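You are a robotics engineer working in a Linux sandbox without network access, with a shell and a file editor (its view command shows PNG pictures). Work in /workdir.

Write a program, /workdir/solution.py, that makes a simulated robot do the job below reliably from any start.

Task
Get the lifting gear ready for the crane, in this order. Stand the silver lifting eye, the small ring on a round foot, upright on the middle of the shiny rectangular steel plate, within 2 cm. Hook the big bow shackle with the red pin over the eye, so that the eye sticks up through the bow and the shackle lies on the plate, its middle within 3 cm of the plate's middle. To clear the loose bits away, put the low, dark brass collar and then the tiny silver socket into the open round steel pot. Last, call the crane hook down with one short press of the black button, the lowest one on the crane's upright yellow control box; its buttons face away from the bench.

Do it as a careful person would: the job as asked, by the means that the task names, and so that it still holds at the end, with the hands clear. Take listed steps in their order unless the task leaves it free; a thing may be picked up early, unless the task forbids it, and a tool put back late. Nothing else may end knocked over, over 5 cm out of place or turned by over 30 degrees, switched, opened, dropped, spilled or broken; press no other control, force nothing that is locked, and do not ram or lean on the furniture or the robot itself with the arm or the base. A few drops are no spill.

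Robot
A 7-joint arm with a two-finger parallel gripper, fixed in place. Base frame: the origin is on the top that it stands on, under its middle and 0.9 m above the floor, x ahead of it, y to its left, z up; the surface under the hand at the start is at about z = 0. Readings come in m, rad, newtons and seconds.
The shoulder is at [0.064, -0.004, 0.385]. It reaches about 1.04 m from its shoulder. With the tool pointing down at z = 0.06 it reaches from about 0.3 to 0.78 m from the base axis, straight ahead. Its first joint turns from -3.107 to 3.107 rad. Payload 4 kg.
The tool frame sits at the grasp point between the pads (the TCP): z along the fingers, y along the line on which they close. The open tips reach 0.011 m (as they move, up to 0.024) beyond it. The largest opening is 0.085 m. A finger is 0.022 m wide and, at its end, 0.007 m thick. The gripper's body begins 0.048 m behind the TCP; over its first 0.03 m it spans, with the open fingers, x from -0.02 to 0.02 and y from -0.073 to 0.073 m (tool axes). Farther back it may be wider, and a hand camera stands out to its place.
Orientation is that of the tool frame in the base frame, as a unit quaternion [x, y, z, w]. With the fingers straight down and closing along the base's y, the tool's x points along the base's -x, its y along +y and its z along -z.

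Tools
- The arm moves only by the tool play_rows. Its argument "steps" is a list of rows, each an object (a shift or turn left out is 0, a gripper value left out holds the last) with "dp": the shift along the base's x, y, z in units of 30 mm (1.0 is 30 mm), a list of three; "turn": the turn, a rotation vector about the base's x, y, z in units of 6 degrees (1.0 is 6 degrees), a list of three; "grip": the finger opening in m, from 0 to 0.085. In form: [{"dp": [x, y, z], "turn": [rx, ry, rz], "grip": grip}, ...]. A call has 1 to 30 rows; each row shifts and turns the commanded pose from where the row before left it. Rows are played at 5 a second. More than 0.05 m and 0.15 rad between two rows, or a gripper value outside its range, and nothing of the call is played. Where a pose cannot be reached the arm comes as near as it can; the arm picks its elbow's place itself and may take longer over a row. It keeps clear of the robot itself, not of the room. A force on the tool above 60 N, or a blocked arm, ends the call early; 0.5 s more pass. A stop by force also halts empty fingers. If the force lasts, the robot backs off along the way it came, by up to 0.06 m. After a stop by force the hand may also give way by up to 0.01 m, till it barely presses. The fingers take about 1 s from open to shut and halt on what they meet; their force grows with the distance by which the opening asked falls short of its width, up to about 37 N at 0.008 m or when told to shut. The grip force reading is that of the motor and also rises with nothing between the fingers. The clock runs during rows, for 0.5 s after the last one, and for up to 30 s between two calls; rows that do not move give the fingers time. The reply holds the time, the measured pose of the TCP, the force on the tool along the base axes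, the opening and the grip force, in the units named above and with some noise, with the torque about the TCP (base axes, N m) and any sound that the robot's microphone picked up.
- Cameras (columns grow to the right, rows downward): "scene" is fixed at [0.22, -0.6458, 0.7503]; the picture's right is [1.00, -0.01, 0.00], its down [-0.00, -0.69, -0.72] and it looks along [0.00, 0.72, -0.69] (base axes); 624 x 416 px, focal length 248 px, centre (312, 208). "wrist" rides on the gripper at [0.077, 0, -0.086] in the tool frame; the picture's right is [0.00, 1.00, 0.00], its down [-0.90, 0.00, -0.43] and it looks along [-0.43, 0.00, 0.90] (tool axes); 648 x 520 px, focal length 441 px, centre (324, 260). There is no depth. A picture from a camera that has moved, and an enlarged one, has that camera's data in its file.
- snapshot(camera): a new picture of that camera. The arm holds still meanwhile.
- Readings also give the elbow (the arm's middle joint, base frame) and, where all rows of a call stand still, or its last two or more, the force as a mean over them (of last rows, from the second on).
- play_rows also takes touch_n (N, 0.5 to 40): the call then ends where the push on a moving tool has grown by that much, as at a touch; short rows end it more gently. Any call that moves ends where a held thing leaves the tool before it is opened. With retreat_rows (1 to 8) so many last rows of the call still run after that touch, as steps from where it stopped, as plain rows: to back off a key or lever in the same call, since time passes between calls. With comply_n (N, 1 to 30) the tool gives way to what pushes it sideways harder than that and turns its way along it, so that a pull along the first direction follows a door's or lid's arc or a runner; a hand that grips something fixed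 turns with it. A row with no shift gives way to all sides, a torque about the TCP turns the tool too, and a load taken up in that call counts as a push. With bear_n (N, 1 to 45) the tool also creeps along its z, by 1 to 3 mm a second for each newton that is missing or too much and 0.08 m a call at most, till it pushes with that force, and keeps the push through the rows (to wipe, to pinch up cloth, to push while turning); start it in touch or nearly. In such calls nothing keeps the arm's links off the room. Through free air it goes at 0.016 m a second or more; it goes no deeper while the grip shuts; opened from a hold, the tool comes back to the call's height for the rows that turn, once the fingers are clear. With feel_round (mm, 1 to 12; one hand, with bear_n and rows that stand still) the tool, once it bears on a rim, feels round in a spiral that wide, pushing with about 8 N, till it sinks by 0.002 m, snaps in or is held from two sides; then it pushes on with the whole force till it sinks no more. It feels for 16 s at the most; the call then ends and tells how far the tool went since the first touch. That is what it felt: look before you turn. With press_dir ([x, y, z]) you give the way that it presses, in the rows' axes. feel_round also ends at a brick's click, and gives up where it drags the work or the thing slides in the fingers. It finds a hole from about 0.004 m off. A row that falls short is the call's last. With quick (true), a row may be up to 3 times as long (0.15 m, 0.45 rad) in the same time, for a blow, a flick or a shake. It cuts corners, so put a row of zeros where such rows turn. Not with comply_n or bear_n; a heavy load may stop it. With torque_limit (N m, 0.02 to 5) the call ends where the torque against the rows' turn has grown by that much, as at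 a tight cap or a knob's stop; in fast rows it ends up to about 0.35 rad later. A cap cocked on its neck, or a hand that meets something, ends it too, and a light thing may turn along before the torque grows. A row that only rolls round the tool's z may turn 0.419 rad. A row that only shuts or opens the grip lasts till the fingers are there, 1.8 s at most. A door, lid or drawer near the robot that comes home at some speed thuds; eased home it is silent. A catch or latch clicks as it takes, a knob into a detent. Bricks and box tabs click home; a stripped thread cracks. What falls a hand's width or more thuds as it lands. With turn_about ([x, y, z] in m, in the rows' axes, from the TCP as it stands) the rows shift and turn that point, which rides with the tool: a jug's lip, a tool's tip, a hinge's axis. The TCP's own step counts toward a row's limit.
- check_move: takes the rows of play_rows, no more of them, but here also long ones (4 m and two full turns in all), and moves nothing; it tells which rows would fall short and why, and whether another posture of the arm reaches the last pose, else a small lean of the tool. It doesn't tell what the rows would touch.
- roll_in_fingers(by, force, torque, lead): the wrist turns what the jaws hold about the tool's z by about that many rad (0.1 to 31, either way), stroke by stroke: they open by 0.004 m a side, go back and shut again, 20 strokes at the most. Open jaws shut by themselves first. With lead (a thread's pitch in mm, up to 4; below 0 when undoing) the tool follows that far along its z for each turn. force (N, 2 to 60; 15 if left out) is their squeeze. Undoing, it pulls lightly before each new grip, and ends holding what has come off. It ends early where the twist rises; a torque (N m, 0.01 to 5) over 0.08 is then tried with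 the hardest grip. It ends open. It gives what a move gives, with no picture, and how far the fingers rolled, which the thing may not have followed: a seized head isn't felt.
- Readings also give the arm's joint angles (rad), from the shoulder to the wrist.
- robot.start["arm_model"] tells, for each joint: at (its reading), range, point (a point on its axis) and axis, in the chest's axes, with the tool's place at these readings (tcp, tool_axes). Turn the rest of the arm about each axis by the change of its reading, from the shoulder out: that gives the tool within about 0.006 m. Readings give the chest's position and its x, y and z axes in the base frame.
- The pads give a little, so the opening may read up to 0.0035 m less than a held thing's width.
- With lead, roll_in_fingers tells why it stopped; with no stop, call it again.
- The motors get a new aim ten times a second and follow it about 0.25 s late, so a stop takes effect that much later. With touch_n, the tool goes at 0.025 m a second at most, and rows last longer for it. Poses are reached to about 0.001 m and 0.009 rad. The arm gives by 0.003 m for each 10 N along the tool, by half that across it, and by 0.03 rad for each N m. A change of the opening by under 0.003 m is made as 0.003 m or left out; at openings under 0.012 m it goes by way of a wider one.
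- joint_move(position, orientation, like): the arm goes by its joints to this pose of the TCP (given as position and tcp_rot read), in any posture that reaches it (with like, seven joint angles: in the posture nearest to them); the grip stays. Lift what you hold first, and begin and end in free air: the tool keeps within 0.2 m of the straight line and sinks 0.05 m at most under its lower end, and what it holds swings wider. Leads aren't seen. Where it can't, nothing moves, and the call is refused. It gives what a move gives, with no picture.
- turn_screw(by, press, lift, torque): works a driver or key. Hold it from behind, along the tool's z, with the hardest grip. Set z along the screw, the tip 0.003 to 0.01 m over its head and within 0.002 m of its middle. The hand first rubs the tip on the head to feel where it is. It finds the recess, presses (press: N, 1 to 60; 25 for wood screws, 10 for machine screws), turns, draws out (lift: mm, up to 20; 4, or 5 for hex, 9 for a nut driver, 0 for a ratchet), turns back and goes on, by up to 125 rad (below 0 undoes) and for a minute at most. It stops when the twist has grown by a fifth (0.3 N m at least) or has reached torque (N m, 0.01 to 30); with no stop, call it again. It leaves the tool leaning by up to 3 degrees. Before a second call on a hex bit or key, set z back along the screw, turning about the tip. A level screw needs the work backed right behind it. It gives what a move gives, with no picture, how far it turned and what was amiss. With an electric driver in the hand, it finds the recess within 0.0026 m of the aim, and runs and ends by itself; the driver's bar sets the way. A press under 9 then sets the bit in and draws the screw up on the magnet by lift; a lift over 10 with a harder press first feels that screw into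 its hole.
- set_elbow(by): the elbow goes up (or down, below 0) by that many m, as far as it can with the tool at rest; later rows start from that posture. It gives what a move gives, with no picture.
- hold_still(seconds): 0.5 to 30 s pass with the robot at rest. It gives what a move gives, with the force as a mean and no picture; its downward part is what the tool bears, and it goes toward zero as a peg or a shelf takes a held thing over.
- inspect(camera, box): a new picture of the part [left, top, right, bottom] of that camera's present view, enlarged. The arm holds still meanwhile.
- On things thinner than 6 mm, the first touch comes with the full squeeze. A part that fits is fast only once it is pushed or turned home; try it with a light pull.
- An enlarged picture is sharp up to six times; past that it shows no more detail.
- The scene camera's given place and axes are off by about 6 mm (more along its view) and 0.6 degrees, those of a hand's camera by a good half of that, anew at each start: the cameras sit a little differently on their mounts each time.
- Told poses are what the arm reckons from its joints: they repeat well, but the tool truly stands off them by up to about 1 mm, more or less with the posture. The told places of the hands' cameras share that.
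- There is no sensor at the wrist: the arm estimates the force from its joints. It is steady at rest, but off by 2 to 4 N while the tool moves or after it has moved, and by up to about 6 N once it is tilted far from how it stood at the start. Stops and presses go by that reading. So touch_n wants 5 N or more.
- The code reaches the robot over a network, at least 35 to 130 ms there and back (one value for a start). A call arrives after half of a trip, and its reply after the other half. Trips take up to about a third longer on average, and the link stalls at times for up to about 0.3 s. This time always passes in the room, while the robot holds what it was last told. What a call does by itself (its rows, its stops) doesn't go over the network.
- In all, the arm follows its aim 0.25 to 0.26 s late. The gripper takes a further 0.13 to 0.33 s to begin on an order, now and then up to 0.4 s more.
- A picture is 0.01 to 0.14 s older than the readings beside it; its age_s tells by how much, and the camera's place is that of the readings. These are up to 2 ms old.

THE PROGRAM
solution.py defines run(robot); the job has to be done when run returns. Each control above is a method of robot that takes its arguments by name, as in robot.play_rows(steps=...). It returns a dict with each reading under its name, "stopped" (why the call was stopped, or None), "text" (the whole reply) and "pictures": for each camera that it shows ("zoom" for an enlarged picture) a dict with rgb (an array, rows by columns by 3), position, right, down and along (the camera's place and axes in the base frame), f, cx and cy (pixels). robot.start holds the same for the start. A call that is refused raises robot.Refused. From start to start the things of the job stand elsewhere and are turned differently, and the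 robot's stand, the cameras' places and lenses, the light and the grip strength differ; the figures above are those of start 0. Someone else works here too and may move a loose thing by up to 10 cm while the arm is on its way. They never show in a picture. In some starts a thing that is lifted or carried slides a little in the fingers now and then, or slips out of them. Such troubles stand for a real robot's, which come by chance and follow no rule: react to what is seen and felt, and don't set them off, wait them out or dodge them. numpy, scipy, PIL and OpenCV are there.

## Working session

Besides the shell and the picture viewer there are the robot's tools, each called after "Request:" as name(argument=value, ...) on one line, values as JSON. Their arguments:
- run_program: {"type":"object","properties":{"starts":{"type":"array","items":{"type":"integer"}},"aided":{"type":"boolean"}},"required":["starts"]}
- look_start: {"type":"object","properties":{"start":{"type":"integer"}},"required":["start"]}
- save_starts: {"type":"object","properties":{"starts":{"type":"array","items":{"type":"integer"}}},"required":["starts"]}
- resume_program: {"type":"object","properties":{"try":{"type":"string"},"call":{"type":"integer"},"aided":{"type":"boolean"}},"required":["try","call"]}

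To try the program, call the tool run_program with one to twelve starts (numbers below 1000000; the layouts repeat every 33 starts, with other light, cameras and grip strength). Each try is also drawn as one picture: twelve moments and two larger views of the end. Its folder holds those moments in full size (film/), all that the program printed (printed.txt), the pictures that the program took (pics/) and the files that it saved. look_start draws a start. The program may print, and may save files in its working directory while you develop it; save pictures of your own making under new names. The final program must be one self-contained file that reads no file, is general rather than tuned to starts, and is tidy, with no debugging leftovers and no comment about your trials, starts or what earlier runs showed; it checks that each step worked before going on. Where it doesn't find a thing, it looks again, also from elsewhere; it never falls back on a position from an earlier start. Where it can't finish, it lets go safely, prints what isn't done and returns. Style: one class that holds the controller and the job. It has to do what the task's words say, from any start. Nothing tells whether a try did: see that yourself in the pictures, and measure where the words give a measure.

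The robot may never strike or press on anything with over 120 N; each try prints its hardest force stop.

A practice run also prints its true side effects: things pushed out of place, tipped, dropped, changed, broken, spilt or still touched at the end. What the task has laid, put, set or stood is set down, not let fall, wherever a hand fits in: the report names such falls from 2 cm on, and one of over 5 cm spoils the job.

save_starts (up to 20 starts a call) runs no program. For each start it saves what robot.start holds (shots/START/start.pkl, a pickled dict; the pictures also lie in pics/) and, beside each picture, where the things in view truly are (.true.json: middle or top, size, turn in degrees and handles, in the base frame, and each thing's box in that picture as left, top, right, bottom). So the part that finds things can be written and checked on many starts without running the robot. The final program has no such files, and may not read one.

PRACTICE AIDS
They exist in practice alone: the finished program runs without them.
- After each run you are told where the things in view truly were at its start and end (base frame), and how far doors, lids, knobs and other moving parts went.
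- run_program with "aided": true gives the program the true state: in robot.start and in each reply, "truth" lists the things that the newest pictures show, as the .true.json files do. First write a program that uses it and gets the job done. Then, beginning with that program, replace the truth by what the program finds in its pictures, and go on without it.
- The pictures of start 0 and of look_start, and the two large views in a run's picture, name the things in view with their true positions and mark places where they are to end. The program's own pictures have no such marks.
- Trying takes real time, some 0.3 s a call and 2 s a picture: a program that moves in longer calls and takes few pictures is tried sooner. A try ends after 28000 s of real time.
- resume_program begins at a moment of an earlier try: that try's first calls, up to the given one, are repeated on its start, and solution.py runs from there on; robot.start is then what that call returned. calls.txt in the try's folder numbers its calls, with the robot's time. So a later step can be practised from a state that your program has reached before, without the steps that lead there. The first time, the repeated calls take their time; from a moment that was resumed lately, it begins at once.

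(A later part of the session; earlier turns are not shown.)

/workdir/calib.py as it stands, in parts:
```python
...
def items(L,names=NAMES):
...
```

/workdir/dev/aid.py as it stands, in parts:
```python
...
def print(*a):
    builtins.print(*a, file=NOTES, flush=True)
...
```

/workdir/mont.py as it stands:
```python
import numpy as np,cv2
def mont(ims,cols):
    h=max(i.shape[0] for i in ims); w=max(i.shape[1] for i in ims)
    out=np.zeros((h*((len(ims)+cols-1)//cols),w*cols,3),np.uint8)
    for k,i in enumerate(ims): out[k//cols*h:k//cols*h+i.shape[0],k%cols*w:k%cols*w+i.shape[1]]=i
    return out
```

```bash
cd /workdir && python - <<'E'
import ast,collections,re
src=open('solution.py').read()
t=ast.parse(src)
defs=[]
for n in t.body:
    if isinstance(n,(ast.FunctionDef,ast.ClassDef)): defs.append(n.name)
    if isinstance(n,ast.Assign):
        for x in ast.walk(n.targets[0]):
            if isinstance(x,ast.Name): defs.append(x.id)
    if isinstance(n,ast.ClassDef):
        defs+= [m.name for m in n.body if isinstance(m,ast.FunctionDef)]
for d in defs:
    c=len(re.findall(r'\b'+d+r'\b',src))
    if c<2: print('unused',d)
# unused locals
for f in ast.walk(t):
    if isinstance(f,ast.FunctionDef):
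        st={x.id for x in ast.walk(f) if isinstance(x,ast.Name) and isinstance(x.ctx,ast.Store)}
        ld={x.id for x in ast.walk(f) if isinstance(x,ast.Name) and isinstance(x.ctx,ast.Load)}
        ar={a.arg for a in f.args.args}-{'self'}
        if (st|ar)-ld-{'_'}: print(f.name,(st|ar)-ld)
at=collections.Counter(re.findall(r'self\.(\w+)',src))
print([k for k,v in at.items() if v<2 and k not in defs])
print([l for l in src.splitlines() if 'print' in l or 'open(' in l or 'truth' in l])
E
```

```text
unused __init__
[]
["                print(f'Not done: {title} ({reason})')"]
```

Request:
run_program(starts=[5012,5013,5014,5015,5016,5017,5018,5019,5020,5021,5022,5023])

```text
start 5012: the program ran to its end; ended at 262 s after 168 calls; force stops 0; side effects: none; picture: runs/034_start5012/film.png
truly, at the start (base frame, m): lifting eye middle [0.496, 0.054, 0.031], turned -132.0 degrees; jig plate middle [0.196, -0.256, 0.01], turned 17.0 degrees; big bow shackle middle [0.434, -0.171, 0.014], turned -90.0 degrees; brass collar middle [0.536, 0.142, 0.01], turned 95.0 degrees; oil pot middle [0.637, -0.161, 0.04], turned 20.0 degrees; socket middle [0.668, -0.298, 0.014], turned -66.0 degrees; crane hoist down button middle [0.508, -0.444, 0.16], slid to -0.0 (shut 0.0, open 0.005); crane emergency stop middle [0.508, -0.47, 0.31], slid to 0.0 (shut 0.0, open 0.012); crane hoist up button middle [0.508, -0.444, 0.23], slid to -0.0 (shut 0.0, open 0.005)
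truly, at the end (base frame, m): lifting eye middle [0.196, -0.256, 0.051], turned 16.0 degrees; jig plate middle [0.196, -0.256, 0.01], turned 17.0 degrees; big bow shackle middle [0.208, -0.252, 0.034], turned -164.0 degrees; oil pot middle [0.638, -0.162, 0.04], turned 20.0 degrees; crane hoist down button middle [0.508, -0.444, 0.16], slid to -0.0 (shut 0.0, open 0.005); crane hoist up button middle [0.508, -0.444, 0.23], slid to -0.0 (shut 0.0, open 0.005); crane emergency stop middle [0.508, -0.47, 0.31], slid to 0.0 (shut 0.0, open 0.012)
truly, parts that move: crane hoist down button slides from 0 (shut) to 5 (open) mm: -0 at the start, -0 to -0 on the way, -0 at the end; crane emergency stop slides from 0 (shut) to 12 (open) mm: 0 at the start, 0 to 0 on the way, 0 at the end; crane hoist up button slides from 0 (shut) to 5 (open) mm: -0 at the start, -0 to -0 on the way, -0 at the end; dot marker mark button slides from 0 (shut) to 5 (open) mm: -0 at the start, -0 to -0 on the way, -0 at the end; dot marker stylus slides from 0 (shut) to 58 (open) mm: 0 at the start, 0 to 0 on the way, 0 at the end; dot marker power switch turns from 0 (shut) to 90 (open) degrees: 0 at the start, 0 to 0 on the way, 0 at the end; main bench gauge drawer slides from 0 (shut) to 400 (open) mm: 0 at the start, 0 to 0 on the way, 0 at the end

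start 5013: the program ran to its end; ended at 284 s after 178 calls; force stops 0; side effects: none; picture: runs/034_start5013/film.png
truly, at the start (base frame, m): lifting eye middle [0.05, 0.639, 0.031], turned -180.0 degrees; jig plate middle [0.339, 0.318, 0.01], turned -81.0 degrees; big bow shackle middle [0.079, 0.399, 0.014], turned 0.0 degrees; brass collar middle [0.092, 0.769, 0.01], turned -115.0 degrees; oil pot middle [0.221, 0.751, 0.04], turned -54.0 degrees; socket middle [0.148, 0.525, 0.014], turned -152.0 degrees; micrometer middle [-0.094, 0.607, 0.008], turned 87.0 degrees; dot marker mark button middle [-0.005, 0.745, 0.059], slid to -0.0 (shut 0.0, open 0.005)
truly, at the end (base frame, m): lifting eye middle [0.34, 0.317, 0.051], turned 99.0 degrees; jig plate middle [0.339, 0.318, 0.01], turned -81.0 degrees; big bow shackle middle [0.338, 0.331, 0.034], turned -81.0 degrees; oil pot middle [0.227, 0.757, 0.04], turned -53.0 degrees; crane hoist down button middle [0.493, 0.558, 0.16], slid to -0.0 (shut 0.0, open 0.005); crane emergency stop middle [0.519, 0.558, 0.31], slid to 0.0 (shut 0.0, open 0.012)
truly, parts that move: dot marker mark button slides from 0 (shut) to 5 (open) mm: -0 at the start, -0 to -0 on the way, -0 at the end; crane hoist down button slides from 0 (shut) to 5 (open) mm: -0 at the start, -0 to -0 on the way, -0 at the end; crane emergency stop slides from 0 (shut) to 12 (open) mm: 0 at the start, 0 to 0 on the way, 0 at the end; crane hoist up button slides from 0 (shut) to 5 (open) mm: -0 at the start, -0 to -0 on the way, -0 at the end; dot marker power switch turns from 0 (shut) to 90 (open) degrees: 0 at the start, 0 to 0 on the way, 0 at the end

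start 5014: the program ran to its end; ended at 272 s after 182 calls; force stops 0; side effects: none; picture: runs/034_start5014/film.png
truly, at the start (base frame, m): lifting eye middle [0.312, -0.449, 0.031], turned -148.0 degrees; jig plate middle [0.157, -0.543, 0.01], turned -39.0 degrees; big bow shackle middle [0.097, -0.232, 0.014], turned -135.0 degrees; brass collar middle [0.467, -0.544, 0.01], turned 81.0 degrees; oil pot middle [0.598, -0.692, 0.04], turned 24.0 degrees; socket middle [0.314, -0.762, 0.014], turned 131.0 degrees
truly, at the end (base frame, m): lifting eye middle [0.159, -0.545, 0.051], turned 141.0 degrees; jig plate middle [0.157, -0.543, 0.01], turned -39.0 degrees; big bow shackle middle [0.167, -0.553, 0.035], turned 141.0 degrees; oil pot middle [0.603, -0.696, 0.04], turned 24.0 degrees; crane hoist up button middle [0.117, -0.743, 0.23], slid to -0.0 (shut 0.0, open 0.005); crane emergency stop middle [0.098, -0.762, 0.31], slid to 0.0 (shut 0.0, open 0.012)
truly, parts that move: crane emergency stop slides from 0 (shut) to 12 (open) mm: 0 at the start, 0 to 0 on the way, 0 at the end; dot marker mark button slides from 0 (shut) to 5 (open) mm: -0 at the start, -0 to -0 on the way, -0 at the end; dot marker power switch turns from 0 (shut) to 90 (open) degrees: 0 at the start, 0 to 0 on the way, 0 at the end; demagnetiser power switch turns from 0 (shut) to 90 (open) degrees: 90 at the start, 90 to 90 on the way, 90 at the end; crane hoist down button slides from 0 (shut) to 5 (open) mm: -0 at the start, -0 to -0 on the way, -0 at the end; crane hoist up button slides from 0 (shut) to 5 (open) mm: -0 at the start, -0 to -0 on the way, -0 at the end

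start 5015: the program ran to its end; ended at 307 s after 190 calls; force stops 0; side effects: none; picture: runs/034_start5015/film.png
truly, at the start (base frame, m): lifting eye middle [0.067, 0.415, 0.031], turned -55.0 degrees; jig plate middle [0.295, 0.321, 0.01], turned -46.0 degrees; big bow shackle middle [0.024, 0.267, 0.014], turned 0.0 degrees; brass collar middle [0.075, 0.53, 0.01], turned 164.0 degrees; oil pot middle [0.232, 0.757, 0.04], turned 173.0 degrees; socket middle [0.387, 0.639, 0.014], turned -4.0 degrees; micrometer middle [-0.094, 0.43, 0.008], turned 87.0 degrees; crane emergency stop middle [0.519, 0.558, 0.31], slid to 0.0 (shut 0.0, open 0.012)
truly, at the end (base frame, m): lifting eye middle [0.295, 0.321, 0.051], turned -45.0 degrees; jig plate middle [0.295, 0.321, 0.01], turned -46.0 degrees; big bow shackle middle [0.287, 0.332, 0.035], turned -46.0 degrees; oil pot middle [0.232, 0.758, 0.04], turned 173.0 degrees; crane hoist down button middle [0.493, 0.558, 0.16], slid to -0.0 (shut 0.0, open 0.005); crane hoist up button middle [0.493, 0.558, 0.23], slid to -0.0 (shut 0.0, open 0.005); crane emergency stop middle [0.519, 0.558, 0.31], slid to 0.0 (shut 0.0, open 0.012)
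truly, parts that move: crane emergency stop slides from 0 (shut) to 12 (open) mm: 0 at the start, 0 to 0 on the way, 0 at the end; crane hoist down button slides from 0 (shut) to 5 (open) mm: -0 at the start, -0 to -0 on the way, -0 at the end; crane hoist up button slides from 0 (shut) to 5 (open) mm: -0 at the start, -0 to -0 on the way, -0 at the end; dot marker power switch turns from 0 (shut) to 90 (open) degrees: 0 at the start, 0 to 0 on the way, 0 at the end; dot marker mark button slides from 0 (shut) to 5 (open) mm: -0 at the start, -0 to -0 on the way, -0 at the end

start 5016: the program ran to its end; ended at 322 s after 201 calls; force stops 0; side effects: none; picture: runs/034_start5016/film.png
truly, at the start (base frame, m): lifting eye middle [0.4, 0.403, 0.031], turned 78.0 degrees; jig plate middle [0.386, 0.151, 0.01], turned -49.0 degrees; big bow shackle middle [0.164, 0.246, 0.014], turned -45.0 degrees; brass collar middle [0.492, 0.349, 0.01], turned 125.0 degrees; oil pot middle [0.58, 0.512, 0.04], turned 130.0 degrees; socket middle [0.57, 0.114, 0.014], turned 60.0 degrees; crane hoist up button middle [0.743, 0.116, 0.23], slid to -0.0 (shut 0.0, open 0.005); crane emergency stop middle [0.762, 0.098, 0.31], slid to 0.0 (shut 0.0, open 0.012); micrometer middle [0.333, 0.443, 0.008], turned 42.0 degrees
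truly, at the end (base frame, m): lifting eye middle [0.385, 0.15, 0.051], turned 130.0 degrees; jig plate middle [0.386, 0.151, 0.01], turned -49.0 degrees; big bow shackle middle [0.378, 0.16, 0.035], turned -49.0 degrees; oil pot middle [0.581, 0.514, 0.04], turned 129.0 degrees; crane hoist down button middle [0.743, 0.116, 0.16], slid to -0.0 (shut 0.0, open 0.005); crane hoist up button middle [0.743, 0.116, 0.23], slid to -0.0 (shut 0.0, open 0.005); crane emergency stop middle [0.762, 0.098, 0.31], slid to 0.0 (shut 0.0, open 0.012)
truly, parts that move: crane hoist up button slides from 0 (shut) to 5 (open) mm: -0 at the start, -0 to -0 on the way, -0 at the end; crane emergency stop slides from 0 (shut) to 12 (open) mm: 0 at the start, 0 to 0 on the way, 0 at the end; crane hoist down button slides from 0 (shut) to 5 (open) mm: -0 at the start, -0 to -0 on the way, -0 at the end; dot marker stylus slides from 0 (shut) to 58 (open) mm: 0 at the start, 0 to 0 on the way, 0 at the end; dot marker mark button slides from 0 (shut) to 5 (open) mm: -0 at the start, -0 to -0 on the way, -0 at the end; dot marker power switch turns from 0 (shut) to 90 (open) degrees: 0 at the start, 0 to 0 on the way, 0 at the end; main bench gauge drawer slides from 0 (shut) to 400 (open) mm: 0 at the start, 0 to 0 on the way, 0 at the end; main bench drill drawer slides from 0 (shut) to 400 (open) mm: 0 at the start, 0 to 0 on the way, 0 at the end

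start 5017: the program ran to its end; ended at 279 s after 182 calls; force stops 0; side effects: none; picture: runs/034_start5017/film.png
truly, at the start (base frame, m): lifting eye middle [0.386, 0.181, 0.031], turned 43.0 degrees; jig plate middle [0.184, -0.271, 0.01], turned -85.0 degrees; big bow shackle middle [0.443, -0.176, 0.014], turned -90.0 degrees; brass collar middle [0.722, -0.105, 0.01], turned 72.0 degrees; oil pot middle [0.767, -0.245, 0.04], turned 38.0 degrees; socket middle [0.396, -0.353, 0.014], turned 69.0 degrees; crane hoist down button middle [0.558, -0.494, 0.16], slid to -0.0 (shut 0.0, open 0.005); crane hoist up button middle [0.558, -0.494, 0.23], slid to -0.0 (shut 0.0, open 0.005); crane emergency stop middle [0.558, -0.52, 0.31], slid to 0.0 (shut 0.0, open 0.012)
truly, at the end (base frame, m): lifting eye middle [0.183, -0.272, 0.051], turned -85.0 degrees; jig plate middle [0.184, -0.271, 0.01], turned -85.0 degrees; big bow shackle middle [0.183, -0.259, 0.034], turned -86.0 degrees; brass collar middle [0.782, -0.239, 0.016], turned -47.0 degrees; oil pot middle [0.767, -0.245, 0.04], turned 38.0 degrees; socket middle [0.784, -0.252, 0.04], turned 170.0 degrees; crane hoist down button middle [0.558, -0.494, 0.16], slid to -0.0 (shut 0.0, open 0.005); crane hoist up button middle [0.558, -0.494, 0.23], slid to -0.0 (shut 0.0, open 0.005); crane emergency stop middle [0.558, -0.52, 0.31], slid to 0.0 (shut 0.0, open 0.012)
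truly, parts that move: crane hoist down button slides from 0 (shut) to 5 (open) mm: -0 at the start, -0 to -0 on the way, -0 at the end; crane hoist up button slides from 0 (shut) to 5 (open) mm: -0 at the start, -0 to -0 on the way, -0 at the end; crane emergency stop slides from 0 (shut) to 12 (open) mm: 0 at the start, 0 to 0 on the way, 0 at the end; dot marker mark button slides from 0 (shut) to 5 (open) mm: -0 at the start, -0 to -0 on the way, -0 at the end; dot marker stylus slides from 0 (shut) to 58 (open) mm: 0 at the start, 0 to 0 on the way, 0 at the end; dot marker power switch turns from 0 (shut) to 90 (open) degrees: 0 at the start, 0 to 0 on the way, 0 at the end; main bench gauge drawer slides from 0 (shut) to 400 (open) mm: 0 at the start, 0 to 0 on the way, 0 at the end; main bench drill drawer slides from 0 (shut) to 400 (open) mm: 0 at the start, 0 to 0 on the way, 0 at the end

start 5018: the program ran to its end; ended at 240 s after 157 calls; force stops 0; side effects: none; picture: runs/034_start5018/film.png
truly, at the start (base frame, m): lifting eye middle [0.512, -0.058, 0.031], turned 36.0 degrees; jig plate middle [0.42, -0.291, 0.01], turned 0.0 degrees; big bow shackle middle [0.375, -0.122, 0.014], turned -90.0 degrees; brass collar middle [0.601, 0.013, 0.01], turned 74.0 degrees; oil pot middle [0.786, -0.109, 0.04], turned -69.0 degrees; socket middle [0.747, -0.208, 0.014], turned 117.0 degrees; crane hoist down button middle [0.558, -0.444, 0.16], slid to -0.0 (shut 0.0, open 0.005); crane emergency stop middle [0.558, -0.47, 0.31], slid to 0.0 (shut 0.0, open 0.012); crane hoist up button middle [0.558, -0.444, 0.23], slid to -0.0 (shut 0.0, open 0.005)
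truly, at the end (base frame, m): lifting eye middle [0.42, -0.29, 0.051], turned -1.0 degrees; jig plate middle [0.42, -0.291, 0.01], turned 0.0 degrees; big bow shackle middle [0.433, -0.29, 0.034], turned 179.0 degrees; oil pot middle [0.788, -0.108, 0.04], turned -68.0 degrees; crane hoist down button middle [0.558, -0.444, 0.16], slid to -0.0 (shut 0.0, open 0.005); crane hoist up button middle [0.558, -0.444, 0.23], slid to -0.0 (shut 0.0, open 0.005); crane emergency stop middle [0.558, -0.47, 0.31], slid to 0.0 (shut 0.0, open 0.012)
truly, parts that move: crane hoist down button slides from 0 (shut) to 5 (open) mm: -0 at the start, -0 to -0 on the way, -0 at the end; crane emergency stop slides from 0 (shut) to 12 (open) mm: 0 at the start, 0 to 0 on the way, 0 at the end; crane hoist up button slides from 0 (shut) to 5 (open) mm: -0 at the start, -0 to -0 on the way, -0 at the end; dot marker mark button slides from 0 (shut) to 5 (open) mm: -0 at the start, -0 to -0 on the way, -0 at the end; dot marker stylus slides from 0 (shut) to 58 (open) mm: 0 at the start, 0 to 0 on the way, 0 at the end; dot marker power switch turns from 0 (shut) to 90 (open) degrees: 0 at the start, 0 to 0 on the way, 0 at the end; main bench gauge drawer slides from 0 (shut) to 400 (open) mm: 0 at the start, 0 to 0 on the way, 0 at the end

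start 5019: the program ran to its end; ended at 265 s after 165 calls; force stops 0; side effects: none; picture: runs/034_start5019/film.png
truly, at the start (base frame, m): lifting eye middle [0.56, -0.05, 0.031], turned -109.0 degrees; jig plate middle [0.309, -0.257, 0.01], turned 1.0 degrees; big bow shackle middle [0.402, -0.077, 0.014], turned -90.0 degrees; brass collar middle [0.659, 0.042, 0.01], turned 79.0 degrees; oil pot middle [0.859, -0.08, 0.04], turned -146.0 degrees; socket middle [0.66, -0.34, 0.014], turned -62.0 degrees; crane hoist down button middle [0.558, -0.494, 0.16], slid to -0.0 (shut 0.0, open 0.005); crane hoist up button middle [0.558, -0.494, 0.23], slid to -0.0 (shut 0.0, open 0.005); crane emergency stop middle [0.558, -0.52, 0.31], slid to 0.0 (shut 0.0, open 0.012); micrometer middle [0.498, 0.061, 0.008], turned -3.0 degrees
truly, at the end (base frame, m): lifting eye middle [0.311, -0.258, 0.051], turned -180.0 degrees; jig plate middle [0.309, -0.257, 0.01], turned 1.0 degrees; big bow shackle middle [0.325, -0.258, 0.034], turned -180.0 degrees; oil pot middle [0.861, -0.079, 0.04], turned -146.0 degrees; crane hoist down button middle [0.558, -0.494, 0.16], slid to -0.0 (shut 0.0, open 0.005); crane hoist up button middle [0.558, -0.494, 0.23], slid to -0.0 (shut 0.0, open 0.005); crane emergency stop middle [0.558, -0.52, 0.31], slid to 0.0 (shut 0.0, open 0.012)
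truly, parts that move: crane hoist down button slides from 0 (shut) to 5 (open) mm: -0 at the start, -0 to -0 on the way, -0 at the end; crane hoist up button slides from 0 (shut) to 5 (open) mm: -0 at the start, -0 to -0 on the way, -0 at the end; crane emergency stop slides from 0 (shut) to 12 (open) mm: 0 at the start, 0 to 0 on the way, 0 at the end; dot marker mark button slides from 0 (shut) to 5 (open) mm: -0 at the start, -0 to -0 on the way, -0 at the end; dot marker power switch turns from 0 (shut) to 90 (open) degrees: 0 at the start, 0 to 0 on the way, 0 at the end; dot marker stylus slides from 0 (shut) to 58 (open) mm: 0 at the start, 0 to 0 on the way, 0 at the end; main bench gauge drawer slides from 0 (shut) to 400 (open) mm: 0 at the start, 0 to 0 on the way, 0 at the end

start 5020: the program ran to its end; ended at 311 s after 192 calls; force stops 0; side effects: none; picture: runs/034_start5020/film.png
truly, at the start (base frame, m): lifting eye middle [0.416, 0.26, 0.031], turned 72.0 degrees; jig plate middle [0.295, -0.008, 0.01], turned 129.0 degrees; big bow shackle middle [0.196, 0.189, 0.014], turned -45.0 degrees; brass collar middle [0.604, 0.549, 0.01], turned 71.0 degrees; oil pot middle [0.76, 0.496, 0.04], turned -105.0 degrees; socket middle [0.612, 0.283, 0.014], turned 29.0 degrees; crane hoist down button middle [0.708, 0.081, 0.16], slid to -0.0 (shut 0.0, open 0.005)
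truly, at the end (base frame, m): lifting eye middle [0.297, -0.008, 0.051], turned -52.0 degrees; jig plate middle [0.295, -0.008, 0.01], turned 129.0 degrees; big bow shackle middle [0.306, -0.019, 0.034], turned 129.0 degrees; oil pot middle [0.761, 0.494, 0.04], turned -105.0 degrees; crane hoist down button middle [0.708, 0.081, 0.16], slid to -0.0 (shut 0.0, open 0.005); crane hoist up button middle [0.708, 0.081, 0.23], slid to -0.0 (shut 0.0, open 0.005); crane emergency stop middle [0.727, 0.062, 0.31], slid to 0.0 (shut 0.0, open 0.012)
truly, parts that move: crane hoist down button slides from 0 (shut) to 5 (open) mm: -0 at the start, -0 to -0 on the way, -0 at the end; crane emergency stop slides from 0 (shut) to 12 (open) mm: 0 at the start, 0 to 0 on the way, 0 at the end; crane hoist up button slides from 0 (shut) to 5 (open) mm: -0 at the start, -0 to -0 on the way, -0 at the end; dot marker mark button slides from 0 (shut) to 5 (open) mm: -0 at the start, -0 to -0 on the way, -0 at the end; dot marker stylus slides from 0 (shut) to 58 (open) mm: 0 at the start, 0 to 0 on the way, 0 at the end; dot marker power switch turns from 0 (shut) to 90 (open) degrees: 0 at the start, 0 to 0 on the way, 0 at the end; main bench gauge drawer slides from 0 (shut) to 400 (open) mm: 0 at the start, 0 to 0 on the way, 0 at the end

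start 5021: the program ran to its end; ended at 298 s after 178 calls; force stops 0; side effects: none; picture: runs/034_start5021/film.png
truly, at the start (base frame, m): lifting eye middle [0.543, 0.15, 0.031], turned 90.0 degrees; jig plate middle [0.333, -0.101, 0.01], turned 129.0 degrees; big bow shackle middle [0.271, 0.111, 0.014], turned -90.0 degrees; brass collar middle [0.607, 0.114, 0.01], turned 113.0 degrees; oil pot middle [0.872, -0.164, 0.04], turned 175.0 degrees; socket middle [0.566, 0.045, 0.014], turned -90.0 degrees; crane hoist down button middle [0.458, -0.294, 0.16], slid to -0.0 (shut 0.0, open 0.005); crane hoist up button middle [0.458, -0.294, 0.23], slid to -0.0 (shut 0.0, open 0.005); crane emergency stop middle [0.458, -0.32, 0.31], slid to 0.0 (shut 0.0, open 0.012)
truly, at the end (base frame, m): lifting eye middle [0.335, -0.102, 0.051], turned -50.0 degrees; jig plate middle [0.333, -0.101, 0.01], turned 129.0 degrees; big bow shackle middle [0.327, -0.091, 0.034], turned -50.0 degrees; brass collar middle [0.893, -0.169, 0.016], turned 72.0 degrees; oil pot middle [0.876, -0.164, 0.04], turned 177.0 degrees; crane hoist down button middle [0.458, -0.294, 0.16], slid to -0.0 (shut 0.0, open 0.005); crane hoist up button middle [0.458, -0.294, 0.23], slid to -0.0 (shut 0.0, open 0.005); crane emergency stop middle [0.458, -0.32, 0.31], slid to 0.0 (shut 0.0, open 0.012)
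truly, parts that move: crane hoist down button slides from 0 (shut) to 5 (open) mm: -0 at the start, -0 to -0 on the way, -0 at the end; crane hoist up button slides from 0 (shut) to 5 (open) mm: -0 at the start, -0 to -0 on the way, -0 at the end; crane emergency stop slides from 0 (shut) to 12 (open) mm: 0 at the start, 0 to 0 on the way, 0 at the end; dot marker mark button slides from 0 (shut) to 5 (open) mm: -0 at the start, -0 to -0 on the way, -0 at the end; dot marker stylus slides from 0 (shut) to 58 (open) mm: 0 at the start, 0 to 0 on the way, 0 at the end; dot marker power switch turns from 0 (shut) to 90 (open) degrees: 0 at the start, 0 to 0 on the way, 0 at the end; demagnetiser power switch turns from 0 (shut) to 90 (open) degrees: 90 at the start, 90 to 90 on the way, 90 at the end; main bench gauge drawer slides from 0 (shut) to 400 (open) mm: 0 at the start, 0 to 0 on the way, 0 at the end

start 5022: the program ran to its end; ended at 264 s after 158 calls; force stops 0; side effects: none; picture: runs/034_start5022/film.png
truly, at the start (base frame, m): lifting eye middle [0.456, -0.227, 0.031], turned -23.0 degrees; jig plate middle [0.327, -0.342, 0.01], turned 3.0 degrees; big bow shackle middle [0.355, -0.067, 0.014], turned -135.0 degrees; brass collar middle [0.569, -0.293, 0.01], turned 53.0 degrees; oil pot middle [0.552, -0.653, 0.04], turned 147.0 degrees; socket middle [0.151, -0.293, 0.014], turned 26.0 degrees; dot marker mark button middle [0.672, -0.311, 0.059], slid to -0.0 (shut 0.0, open 0.005); dot marker stylus middle [0.778, -0.325, 0.174], slid to 0.0 (shut 0.0, open 0.058)
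truly, at the end (base frame, m): lifting eye middle [0.327, -0.343, 0.051], turned -177.0 degrees; jig plate middle [0.327, -0.342, 0.01], turned 3.0 degrees; big bow shackle middle [0.34, -0.343, 0.034], turned -177.0 degrees; oil pot middle [0.555, -0.657, 0.04], turned 148.0 degrees; crane hoist down button middle [0.187, -0.531, 0.16], slid to -0.0 (shut 0.0, open 0.005); crane hoist up button middle [0.187, -0.531, 0.23], slid to -0.0 (shut 0.0, open 0.005); crane emergency stop middle [0.168, -0.55, 0.31], slid to 0.0 (shut 0.0, open 0.012)
truly, parts that move: dot marker mark button slides from 0 (shut) to 5 (open) mm: -0 at the start, -0 to -0 on the way, -0 at the end; dot marker stylus slides from 0 (shut) to 58 (open) mm: 0 at the start, 0 to 0 on the way, 0 at the end; crane emergency stop slides from 0 (shut) to 12 (open) mm: 0 at the start, 0 to 0 on the way, 0 at the end; crane hoist down button slides from 0 (shut) to 5 (open) mm: -0 at the start, -0 to -0 on the way, -0 at the end; crane hoist up button slides from 0 (shut) to 5 (open) mm: -0 at the start, -0 to -0 on the way, -0 at the end; dot marker power switch turns from 0 (shut) to 90 (open) degrees: 0 at the start, 0 to 0 on the way, 0 at the end; main bench gauge drawer slides from 0 (shut) to 400 (open) mm: 0 at the start, 0 to 0 on the way, 0 at the end

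start 5023: the program ran to its end; ended at 236 s after 157 calls; force stops 0; side effects: none; picture: runs/034_start5023/film.png
truly, at the start (base frame, m): lifting eye middle [0.497, 0.497, 0.031], turned 135.0 degrees; jig plate middle [0.463, 0.061, 0.01], turned 58.0 degrees; big bow shackle middle [0.275, 0.186, 0.014], turned -45.0 degrees; brass collar middle [0.582, 0.457, 0.01], turned -11.0 degrees; oil pot middle [0.7, 0.416, 0.04], turned 64.0 degrees; socket middle [0.669, 0.542, 0.014], turned 84.0 degrees; paste tin middle [0.205, 0.672, 0.035], turned 42.0 degrees; wire brush middle [-0.035, 0.46, 0.02], turned 45.0 degrees; micrometer middle [0.373, 0.576, 0.008], turned 42.0 degrees; hand file middle [0.0, 0.283, 0.011], turned 42.0 degrees
truly, at the end (base frame, m): lifting eye middle [0.463, 0.062, 0.051], turned 58.0 degrees; jig plate middle [0.463, 0.061, 0.01], turned 58.0 degrees; big bow shackle middle [0.457, 0.052, 0.035], turned 58.0 degrees; oil pot middle [0.7, 0.416, 0.04], turned 64.0 degrees; crane hoist down button middle [0.743, 0.116, 0.16], slid to -0.0 (shut 0.0, open 0.005); crane hoist up button middle [0.743, 0.116, 0.23], slid to -0.0 (shut 0.0, open 0.005); crane emergency stop middle [0.762, 0.098, 0.31], slid to 0.0 (shut 0.0, open 0.012)
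truly, parts that move: crane hoist down button slides from 0 (shut) to 5 (open) mm: -0 at the start, -0 to -0 on the way, -0 at the end; crane hoist up button slides from 0 (shut) to 5 (open) mm: -0 at the start, -0 to -0 on the way, -0 at the end; crane emergency stop slides from 0 (shut) to 12 (open) mm: 0 at the start, 0 to 0 on the way, 0 at the end; dot marker power switch turns from 0 (shut) to 90 (open) degrees: 0 at the start, 0 to 0 on the way, 0 at the end; dot marker mark button slides from 0 (shut) to 5 (open) mm: -0 at the start, -0 to -0 on the way, -0 at the end; main bench gauge drawer slides from 0 (shut) to 400 (open) mm: 0 at the start, 0 to 0 on the way, 0 at the end; main bench drill drawer slides from 0 (shut) to 400 (open) mm: 0 at the start, 0 to 0 on the way, 0 at the end
```

```bash
cd /workdir && for d in runs/034_*; do echo "$d printed:[$(cat $d/printed.txt 2>/dev/null | head -3)] holds: $(grep -c hold_still $d/calls.txt) click: $(grep -ci click $d/calls.txt)"; done; tail -5 runs/034_start5012/calls.txt | cut -c1-400; cat fin2.py; OMP_NUM_THREADS=1 python fin2.py 034
```

```text
runs/034_start5012 printed:[] holds: 0 click: 0
runs/034_start5013 printed:[] holds: 1 click: 0
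runs/034_start5014 printed:[] holds: 0 click: 0
runs/034_start5015 printed:[] holds: 0 click: 0
runs/034_start5016 printed:[] holds: 1 click: 0
runs/034_start5017 printed:[] holds: 0 click: 0
runs/034_start5018 printed:[] holds: 0 click: 0
runs/034_start5019 printed:[] holds: 0 click: 0
runs/034_start5020 printed:[] holds: 0 click: 0
runs/034_start5021 printed:[] holds: 0 click: 0
runs/034_start5022 printed:[] holds: 0 click: 0
runs/034_start5023 printed:[] holds: 0 click: 0
164 251.9 s play_rows
165 255.4 s play_rows
166 257.7 s play_rows
167 260.1 s play_rows
168 261.7 s play_rows
"""The last enlarged look into the pot, and the last look at the plate, of each try of a run."""
import sys,glob,json,pickle,numpy as np,cv2
from mont import mont
pots=pickle.load(open('pots.pkl','rb')); ims=[]
for d in sum([sorted(glob.glob(f'runs/{a}_*')) for a in sys.argv[1:]],[]):
    s=int(d.split('start')[1]); pot=pots[s%33]; best=None
    for f in sorted(glob.glob(d+'/pics/*_zoom.json')):
        j=json.load(open(f)); p=np.array(j['position']); ray=np.array(j['along'])+np.array(j['right'])*(324-j['cx'])/j['f']+np.array(j['down'])*(260-j['cy'])/j['f']
        t=(0.05-p[2])/ray[2]; q=p+t*ray; w=648/j['f']*t
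        if 0.13<w<0.26 and np.linalg.norm((q-pot)[:2])<0.115 and ray[2]<-0.75: best=f
    im=cv2.imread(best[:-5]+'.png') if best else np.zeros((520,648,3),np.uint8)
    im=cv2.resize(im,(372,298),interpolation=cv2.INTER_AREA); n=len(open(d+'/calls.txt').readlines())
    cv2.putText(im,f"{s} {best and best.split('/')[-1][:3]} n={n}",(4,18),0,0.6,(0,255,255),2); ims.append(im)
cv2.imwrite('view/m.png',mont(ims,4))
```

View /workdir/view/m.png

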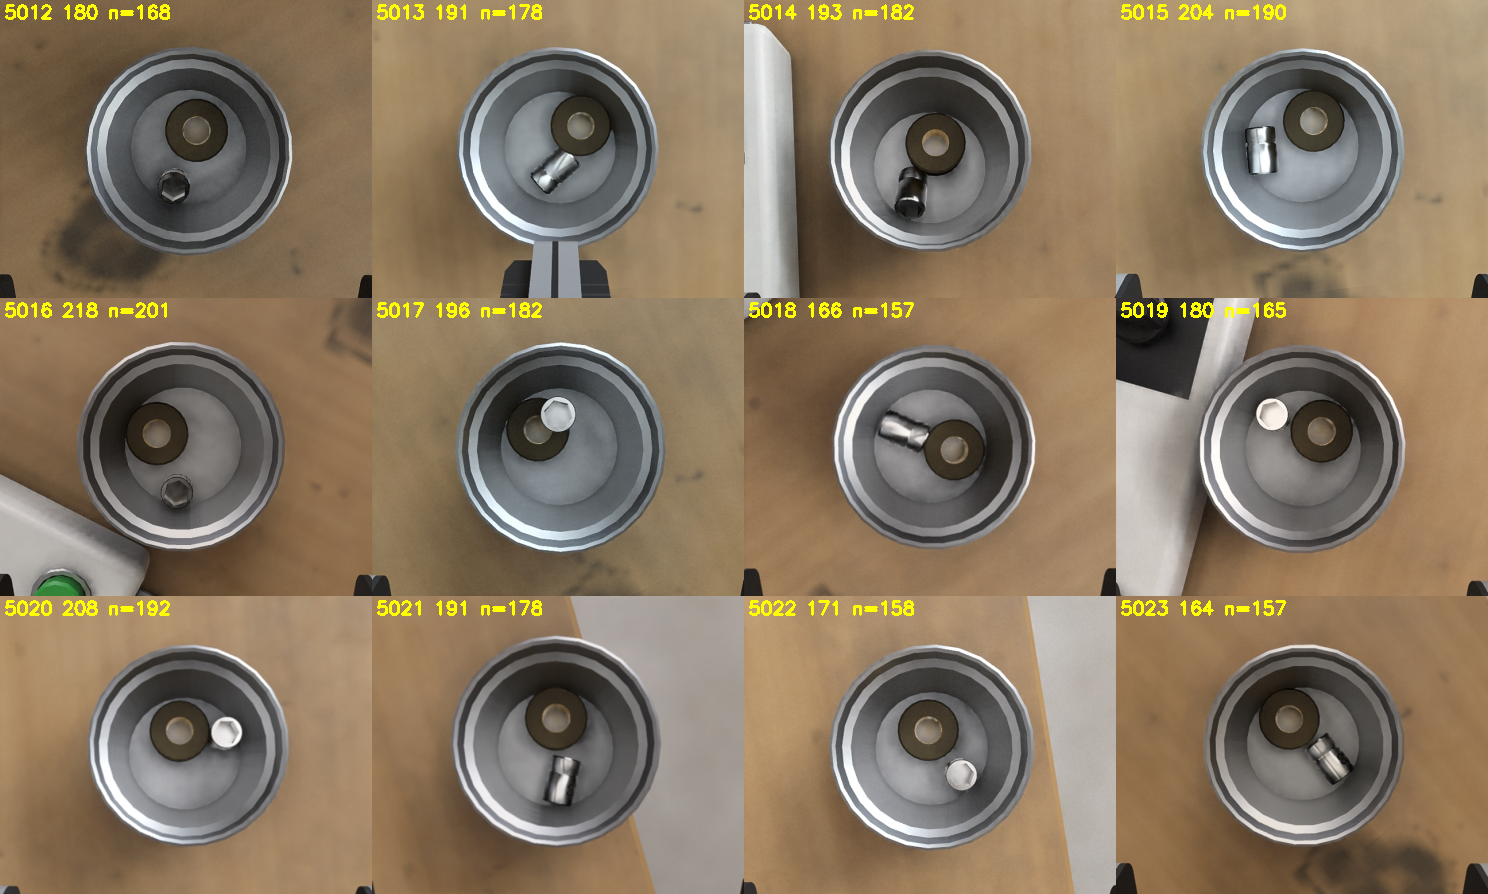

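View /workdir/runs/034_start5017/film.png

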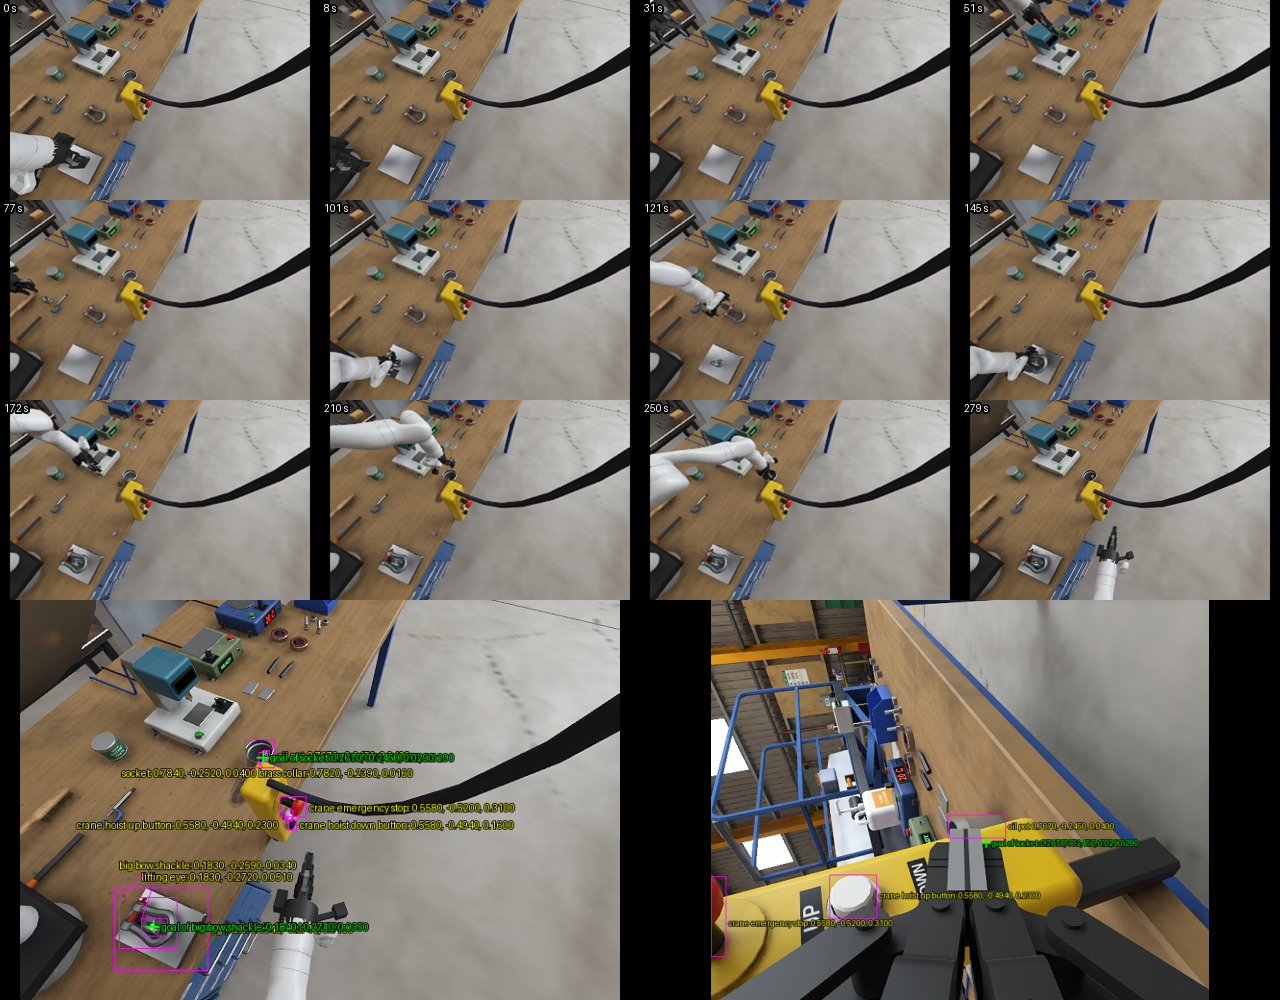

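```bash
cd /workdir && cat notes.txt | head -60; for s in 5013 5016; do grep -n -B6 -A4 hold_still runs/034_start$s/calls.txt; echo; done; ls runs/034_start5013 runs/034_start5013/film; cat pm.py
```

```text
152-152 241.6 s inspect
153-153 244.7 s play_rows
154-154 246.7 s play_rows
155-155 249.3 s play_rows
156-156 250.7 s play_rows
157-157 256.6 s play_rows
158:158 258.2 s hold_still
159-159 259.0 s play_rows
160-160 261.1 s play_rows
161-161 261.1 s snapshot
162-162 261.3 s inspect

44-44 75.3 s inspect
45-45 78.4 s play_rows
46-46 80.0 s play_rows
47-47 82.5 s play_rows
48-48 83.8 s play_rows
49-49 86.9 s play_rows
50:50 88.4 s hold_still
51-51 89.2 s play_rows
52-52 91.6 s play_rows
53-53 91.7 s snapshot
54-54 94.0 s play_rows

runs/034_start5013:
calls.txt
film
film.png
pics
printed.txt
solution.py

runs/034_start5013/film:
00_0s.png
01_12s.png
02_32s.png
03_52s.png
04_72s.png
05_90s.png
06_108s.png
07_132s.png
08_160s.png
09_198s.png
10_241s.png
11_284s.png
import sys,glob,json,numpy as np
from PIL import Image,ImageDraw
run=sys.argv[1]; a,b=int(sys.argv[2]),int(sys.argv[3]); W=int(sys.argv[4]) if len(sys.argv)>4 else 6
fs=[f for f in sorted(glob.glob(f'runs/{run}/pics/*.png')) if a<=int(f.split('/')[-1][:3])<=b]
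w,h=1500//W,int(1500//W*0.8)
im=Image.new('RGB',(W*w,h*((len(fs)+W-1)//W)))
for i,f in enumerate(fs):
    t=Image.open(f).convert('RGB').resize((w,h)); j=json.load(open(f[:-4]+'.json'))
    p,al=np.array(j['position']),np.array(j['along']); q=p-al*p[2]/al[2]
    ImageDraw.Draw(t).text((2,2),f.split('/')[-1][:-4]+' %.2f %.2f'%(q[0],q[1]),fill=(255,255,0))
    im.paste(t,((i%W)*w,(i//W)*h))
im.save('view/m.png'); print(len(fs))
```

```bash
cd /workdir && ls runs/034_start5013/pics/*.png | sed 's/.*\///' | tr '\n' ' ' | tail -c 700; echo; python pm.py 034_start5013 172 196 5; cp view/m.png view/a.png; python pm.py 034_start5016 50 75 5; cp view/m.png view/b.png
```

```text
oom.png 075_wrist.png 076_zoom.png 080_wrist.png 084_wrist.png 093_wrist.png 095_zoom.png 099_wrist.png 102_wrist.png 108_wrist.png 111_wrist.png 112_wrist.png 113_zoom.png 115_wrist.png 116_wrist.png 117_zoom.png 119_wrist.png 120_wrist.png 121_zoom.png 129_wrist.png 130_zoom.png 131_zoom.png 135_wrist.png 136_zoom.png 138_wrist.png 139_zoom.png 142_wrist.png 143_zoom.png 147_wrist.png 148_zoom.png 155_wrist.png 163_wrist.png 164_zoom.png 165_zoom.png 167_wrist.png 168_zoom.png 170_wrist.png 171_zoom.png 174_wrist.png 175_zoom.png 179_wrist.png 180_zoom.png 190_wrist.png 191_zoom.png 192_wrist.png 193_zoom.png 194_zoom.png 196_wrist.png 198_wrist.png 199_zoom.png 200_zoom.png 203_wrist.png 
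10
8
```

View /workdir/view/a.png

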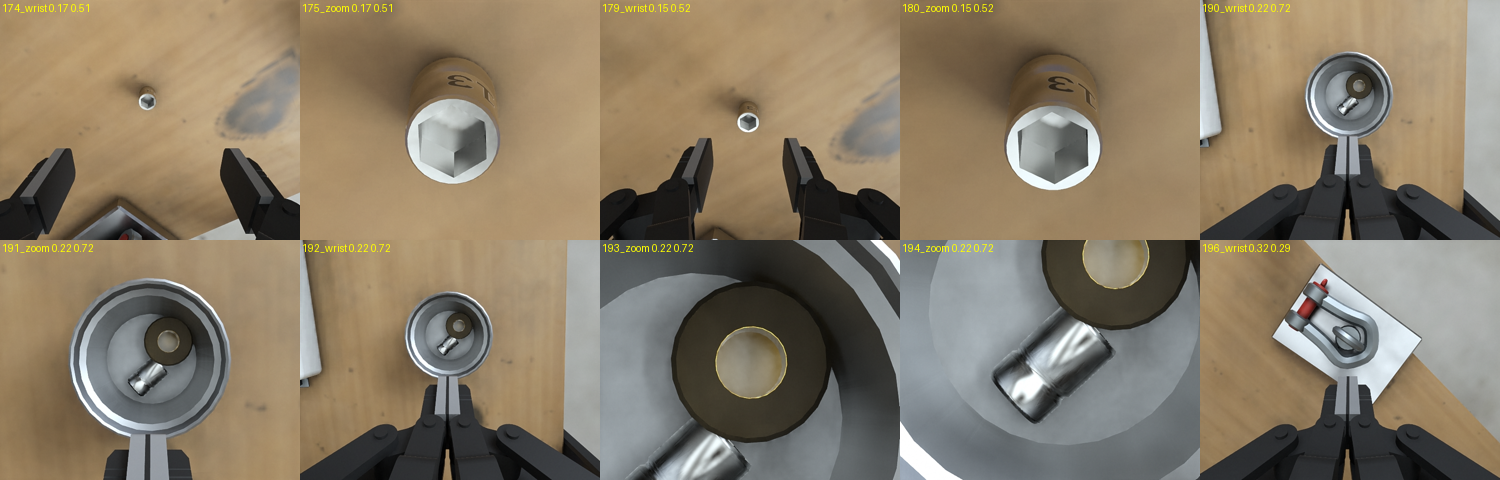

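View /workdir/view/b.png

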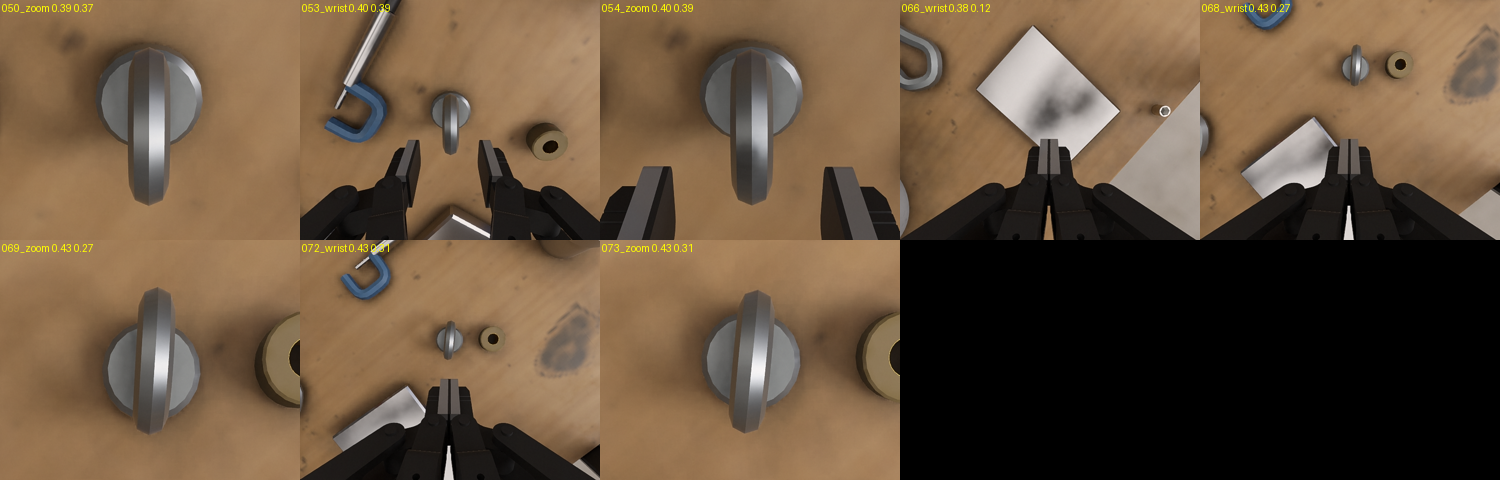

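```bash
cd /workdir && cp solution.py final_solution_backup.py && md5sum solution.py && cat > solution.py <<'E'
def run(robot):
    print(robot.start['text'])
    print(robot.start.get('stopped'), robot.start.get('heard'))
    for t in robot.start.get('truth', []):
        print(t)
E
tail -3 runs/034_start5013/calls.txt
```

```text
75e704ec72b222d541040c251e554aa3  solution.py
176 279.9 s play_rows
177 282.3 s play_rows
178 283.7 s play_rows
```

Request:
resume_program(try="034_start5013", call=157)

```text
start 5013: the program ran to its end; ended at 257 s after 0 calls; force stops 0; side effects: none; picture: runs/035_start5013/film.png
truly, at the start (base frame, m): lifting eye middle [0.05, 0.639, 0.031], turned -180.0 degrees; jig plate middle [0.339, 0.318, 0.01], turned -81.0 degrees; big bow shackle middle [0.079, 0.399, 0.014], turned 0.0 degrees; brass collar middle [0.092, 0.769, 0.01], turned -115.0 degrees; oil pot middle [0.221, 0.751, 0.04], turned -54.0 degrees; socket middle [0.148, 0.525, 0.014], turned -152.0 degrees; micrometer middle [-0.094, 0.607, 0.008], turned 87.0 degrees; dot marker mark button middle [-0.005, 0.745, 0.059], slid to -0.0 (shut 0.0, open 0.005)
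truly, at the end (base frame, m): lifting eye middle [0.34, 0.317, 0.051], turned 99.0 degrees; jig plate middle [0.339, 0.318, 0.01], turned -81.0 degrees; big bow shackle middle [0.338, 0.331, 0.034], turned -81.0 degrees; brass collar middle [0.24, 0.77, 0.016], turned 8.0 degrees; oil pot middle [0.227, 0.757, 0.04], turned -53.0 degrees; socket middle [0.223, 0.744, 0.015], turned 129.0 degrees; dot marker mark button middle [-0.005, 0.745, 0.059], slid to -0.0 (shut 0.0, open 0.005); crane emergency stop middle [0.519, 0.558, 0.31], slid to 0.0 (shut 0.0, open 0.012); micrometer middle [-0.094, 0.607, 0.008], turned 87.0 degrees
truly, parts that move: dot marker mark button slides from 0 (shut) to 5 (open) mm: -0 at the start, -0 to -0 on the way, -0 at the end; crane emergency stop slides from 0 (shut) to 12 (open) mm: 0 at the start, 0 to 0 on the way, 0 at the end
time: 256.6
position: [0.2156, 0.7358, 0.1906]
tcp_rot: [0.845, 0.516, 0.066, -0.125]
force: [1.0, -0.2, 0.1]
torque: [-0.03, 0.25, 0.15]
opening: 0.0
grasp_force: 15.8
joint angles: [1.466, 1.089, 0.415, 0.82, -0.534, 1.042, 0.003]
elbow: [0.105, 0.3718, 0.5771]
joints allow a turn about the tool's z of: [3.142, -3.491]
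chest position: [0.0001, -0.0, 0.3848]
chest axes: [[1.0, 0.0, 0.0], [0.0, 1.0, 0.0], [0.0, 0.0, 1.0]]
stopped in row 19: the held thing left the tool; the commanded pose is now the measured one
stopped in row 19: the held thing left the tool; the commanded pose is now the measured one None
```

Request:
resume_program(try="034_start5013", call=177)

```text
start 5013: the program ran to its end; ended at 282 s after 0 calls; force stops 0; side effects: none; picture: runs/036_start5013/film.png
truly, at the start (base frame, m): lifting eye middle [0.05, 0.639, 0.031], turned -180.0 degrees; jig plate middle [0.339, 0.318, 0.01], turned -81.0 degrees; big bow shackle middle [0.079, 0.399, 0.014], turned 0.0 degrees; brass collar middle [0.092, 0.769, 0.01], turned -115.0 degrees; oil pot middle [0.221, 0.751, 0.04], turned -54.0 degrees; socket middle [0.148, 0.525, 0.014], turned -152.0 degrees; micrometer middle [-0.094, 0.607, 0.008], turned 87.0 degrees; dot marker mark button middle [-0.005, 0.745, 0.059], slid to -0.0 (shut 0.0, open 0.005)
truly, at the end (base frame, m): lifting eye middle [0.34, 0.317, 0.051], turned 99.0 degrees; jig plate middle [0.339, 0.318, 0.01], turned -81.0 degrees; big bow shackle middle [0.338, 0.331, 0.034], turned -81.0 degrees; oil pot middle [0.227, 0.757, 0.04], turned -53.0 degrees; crane hoist down button middle [0.493, 0.558, 0.16], slid to -0.0 (shut 0.0, open 0.005); crane emergency stop middle [0.519, 0.558, 0.31], slid to 0.0 (shut 0.0, open 0.012)
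truly, parts that move: dot marker mark button slides from 0 (shut) to 5 (open) mm: -0 at the start, -0 to -0 on the way, -0 at the end; crane emergency stop slides from 0 (shut) to 12 (open) mm: 0 at the start, 0 to 0 on the way, 0 at the end; crane hoist down button slides from 0 (shut) to 5 (open) mm: -0 at the start, -0 to -0 on the way, -0 at the end
time: 282.3
position: [0.5319, 0.5462, 0.1719]
tcp_rot: [0.883, -0.069, -0.233, -0.402]
force: [-0.5, -1.8, 0.4]
torque: [0.03, 0.15, 0.02]
opening: 0.0
grasp_force: 15.9
joint angles: [0.6, 1.253, 0.281, 0.904, -1.309, 1.346, -0.086]
elbow: [0.393, 0.2218, 0.5141]
joints allow a turn about the tool's z of: [2.967, -3.142]
chest position: [0.0001, -0.0, 0.3848]
chest axes: [[1.0, 0.0, 0.0], [0.0, 1.0, 0.0], [0.0, 0.0, 1.0]]
heard: click
None click
```

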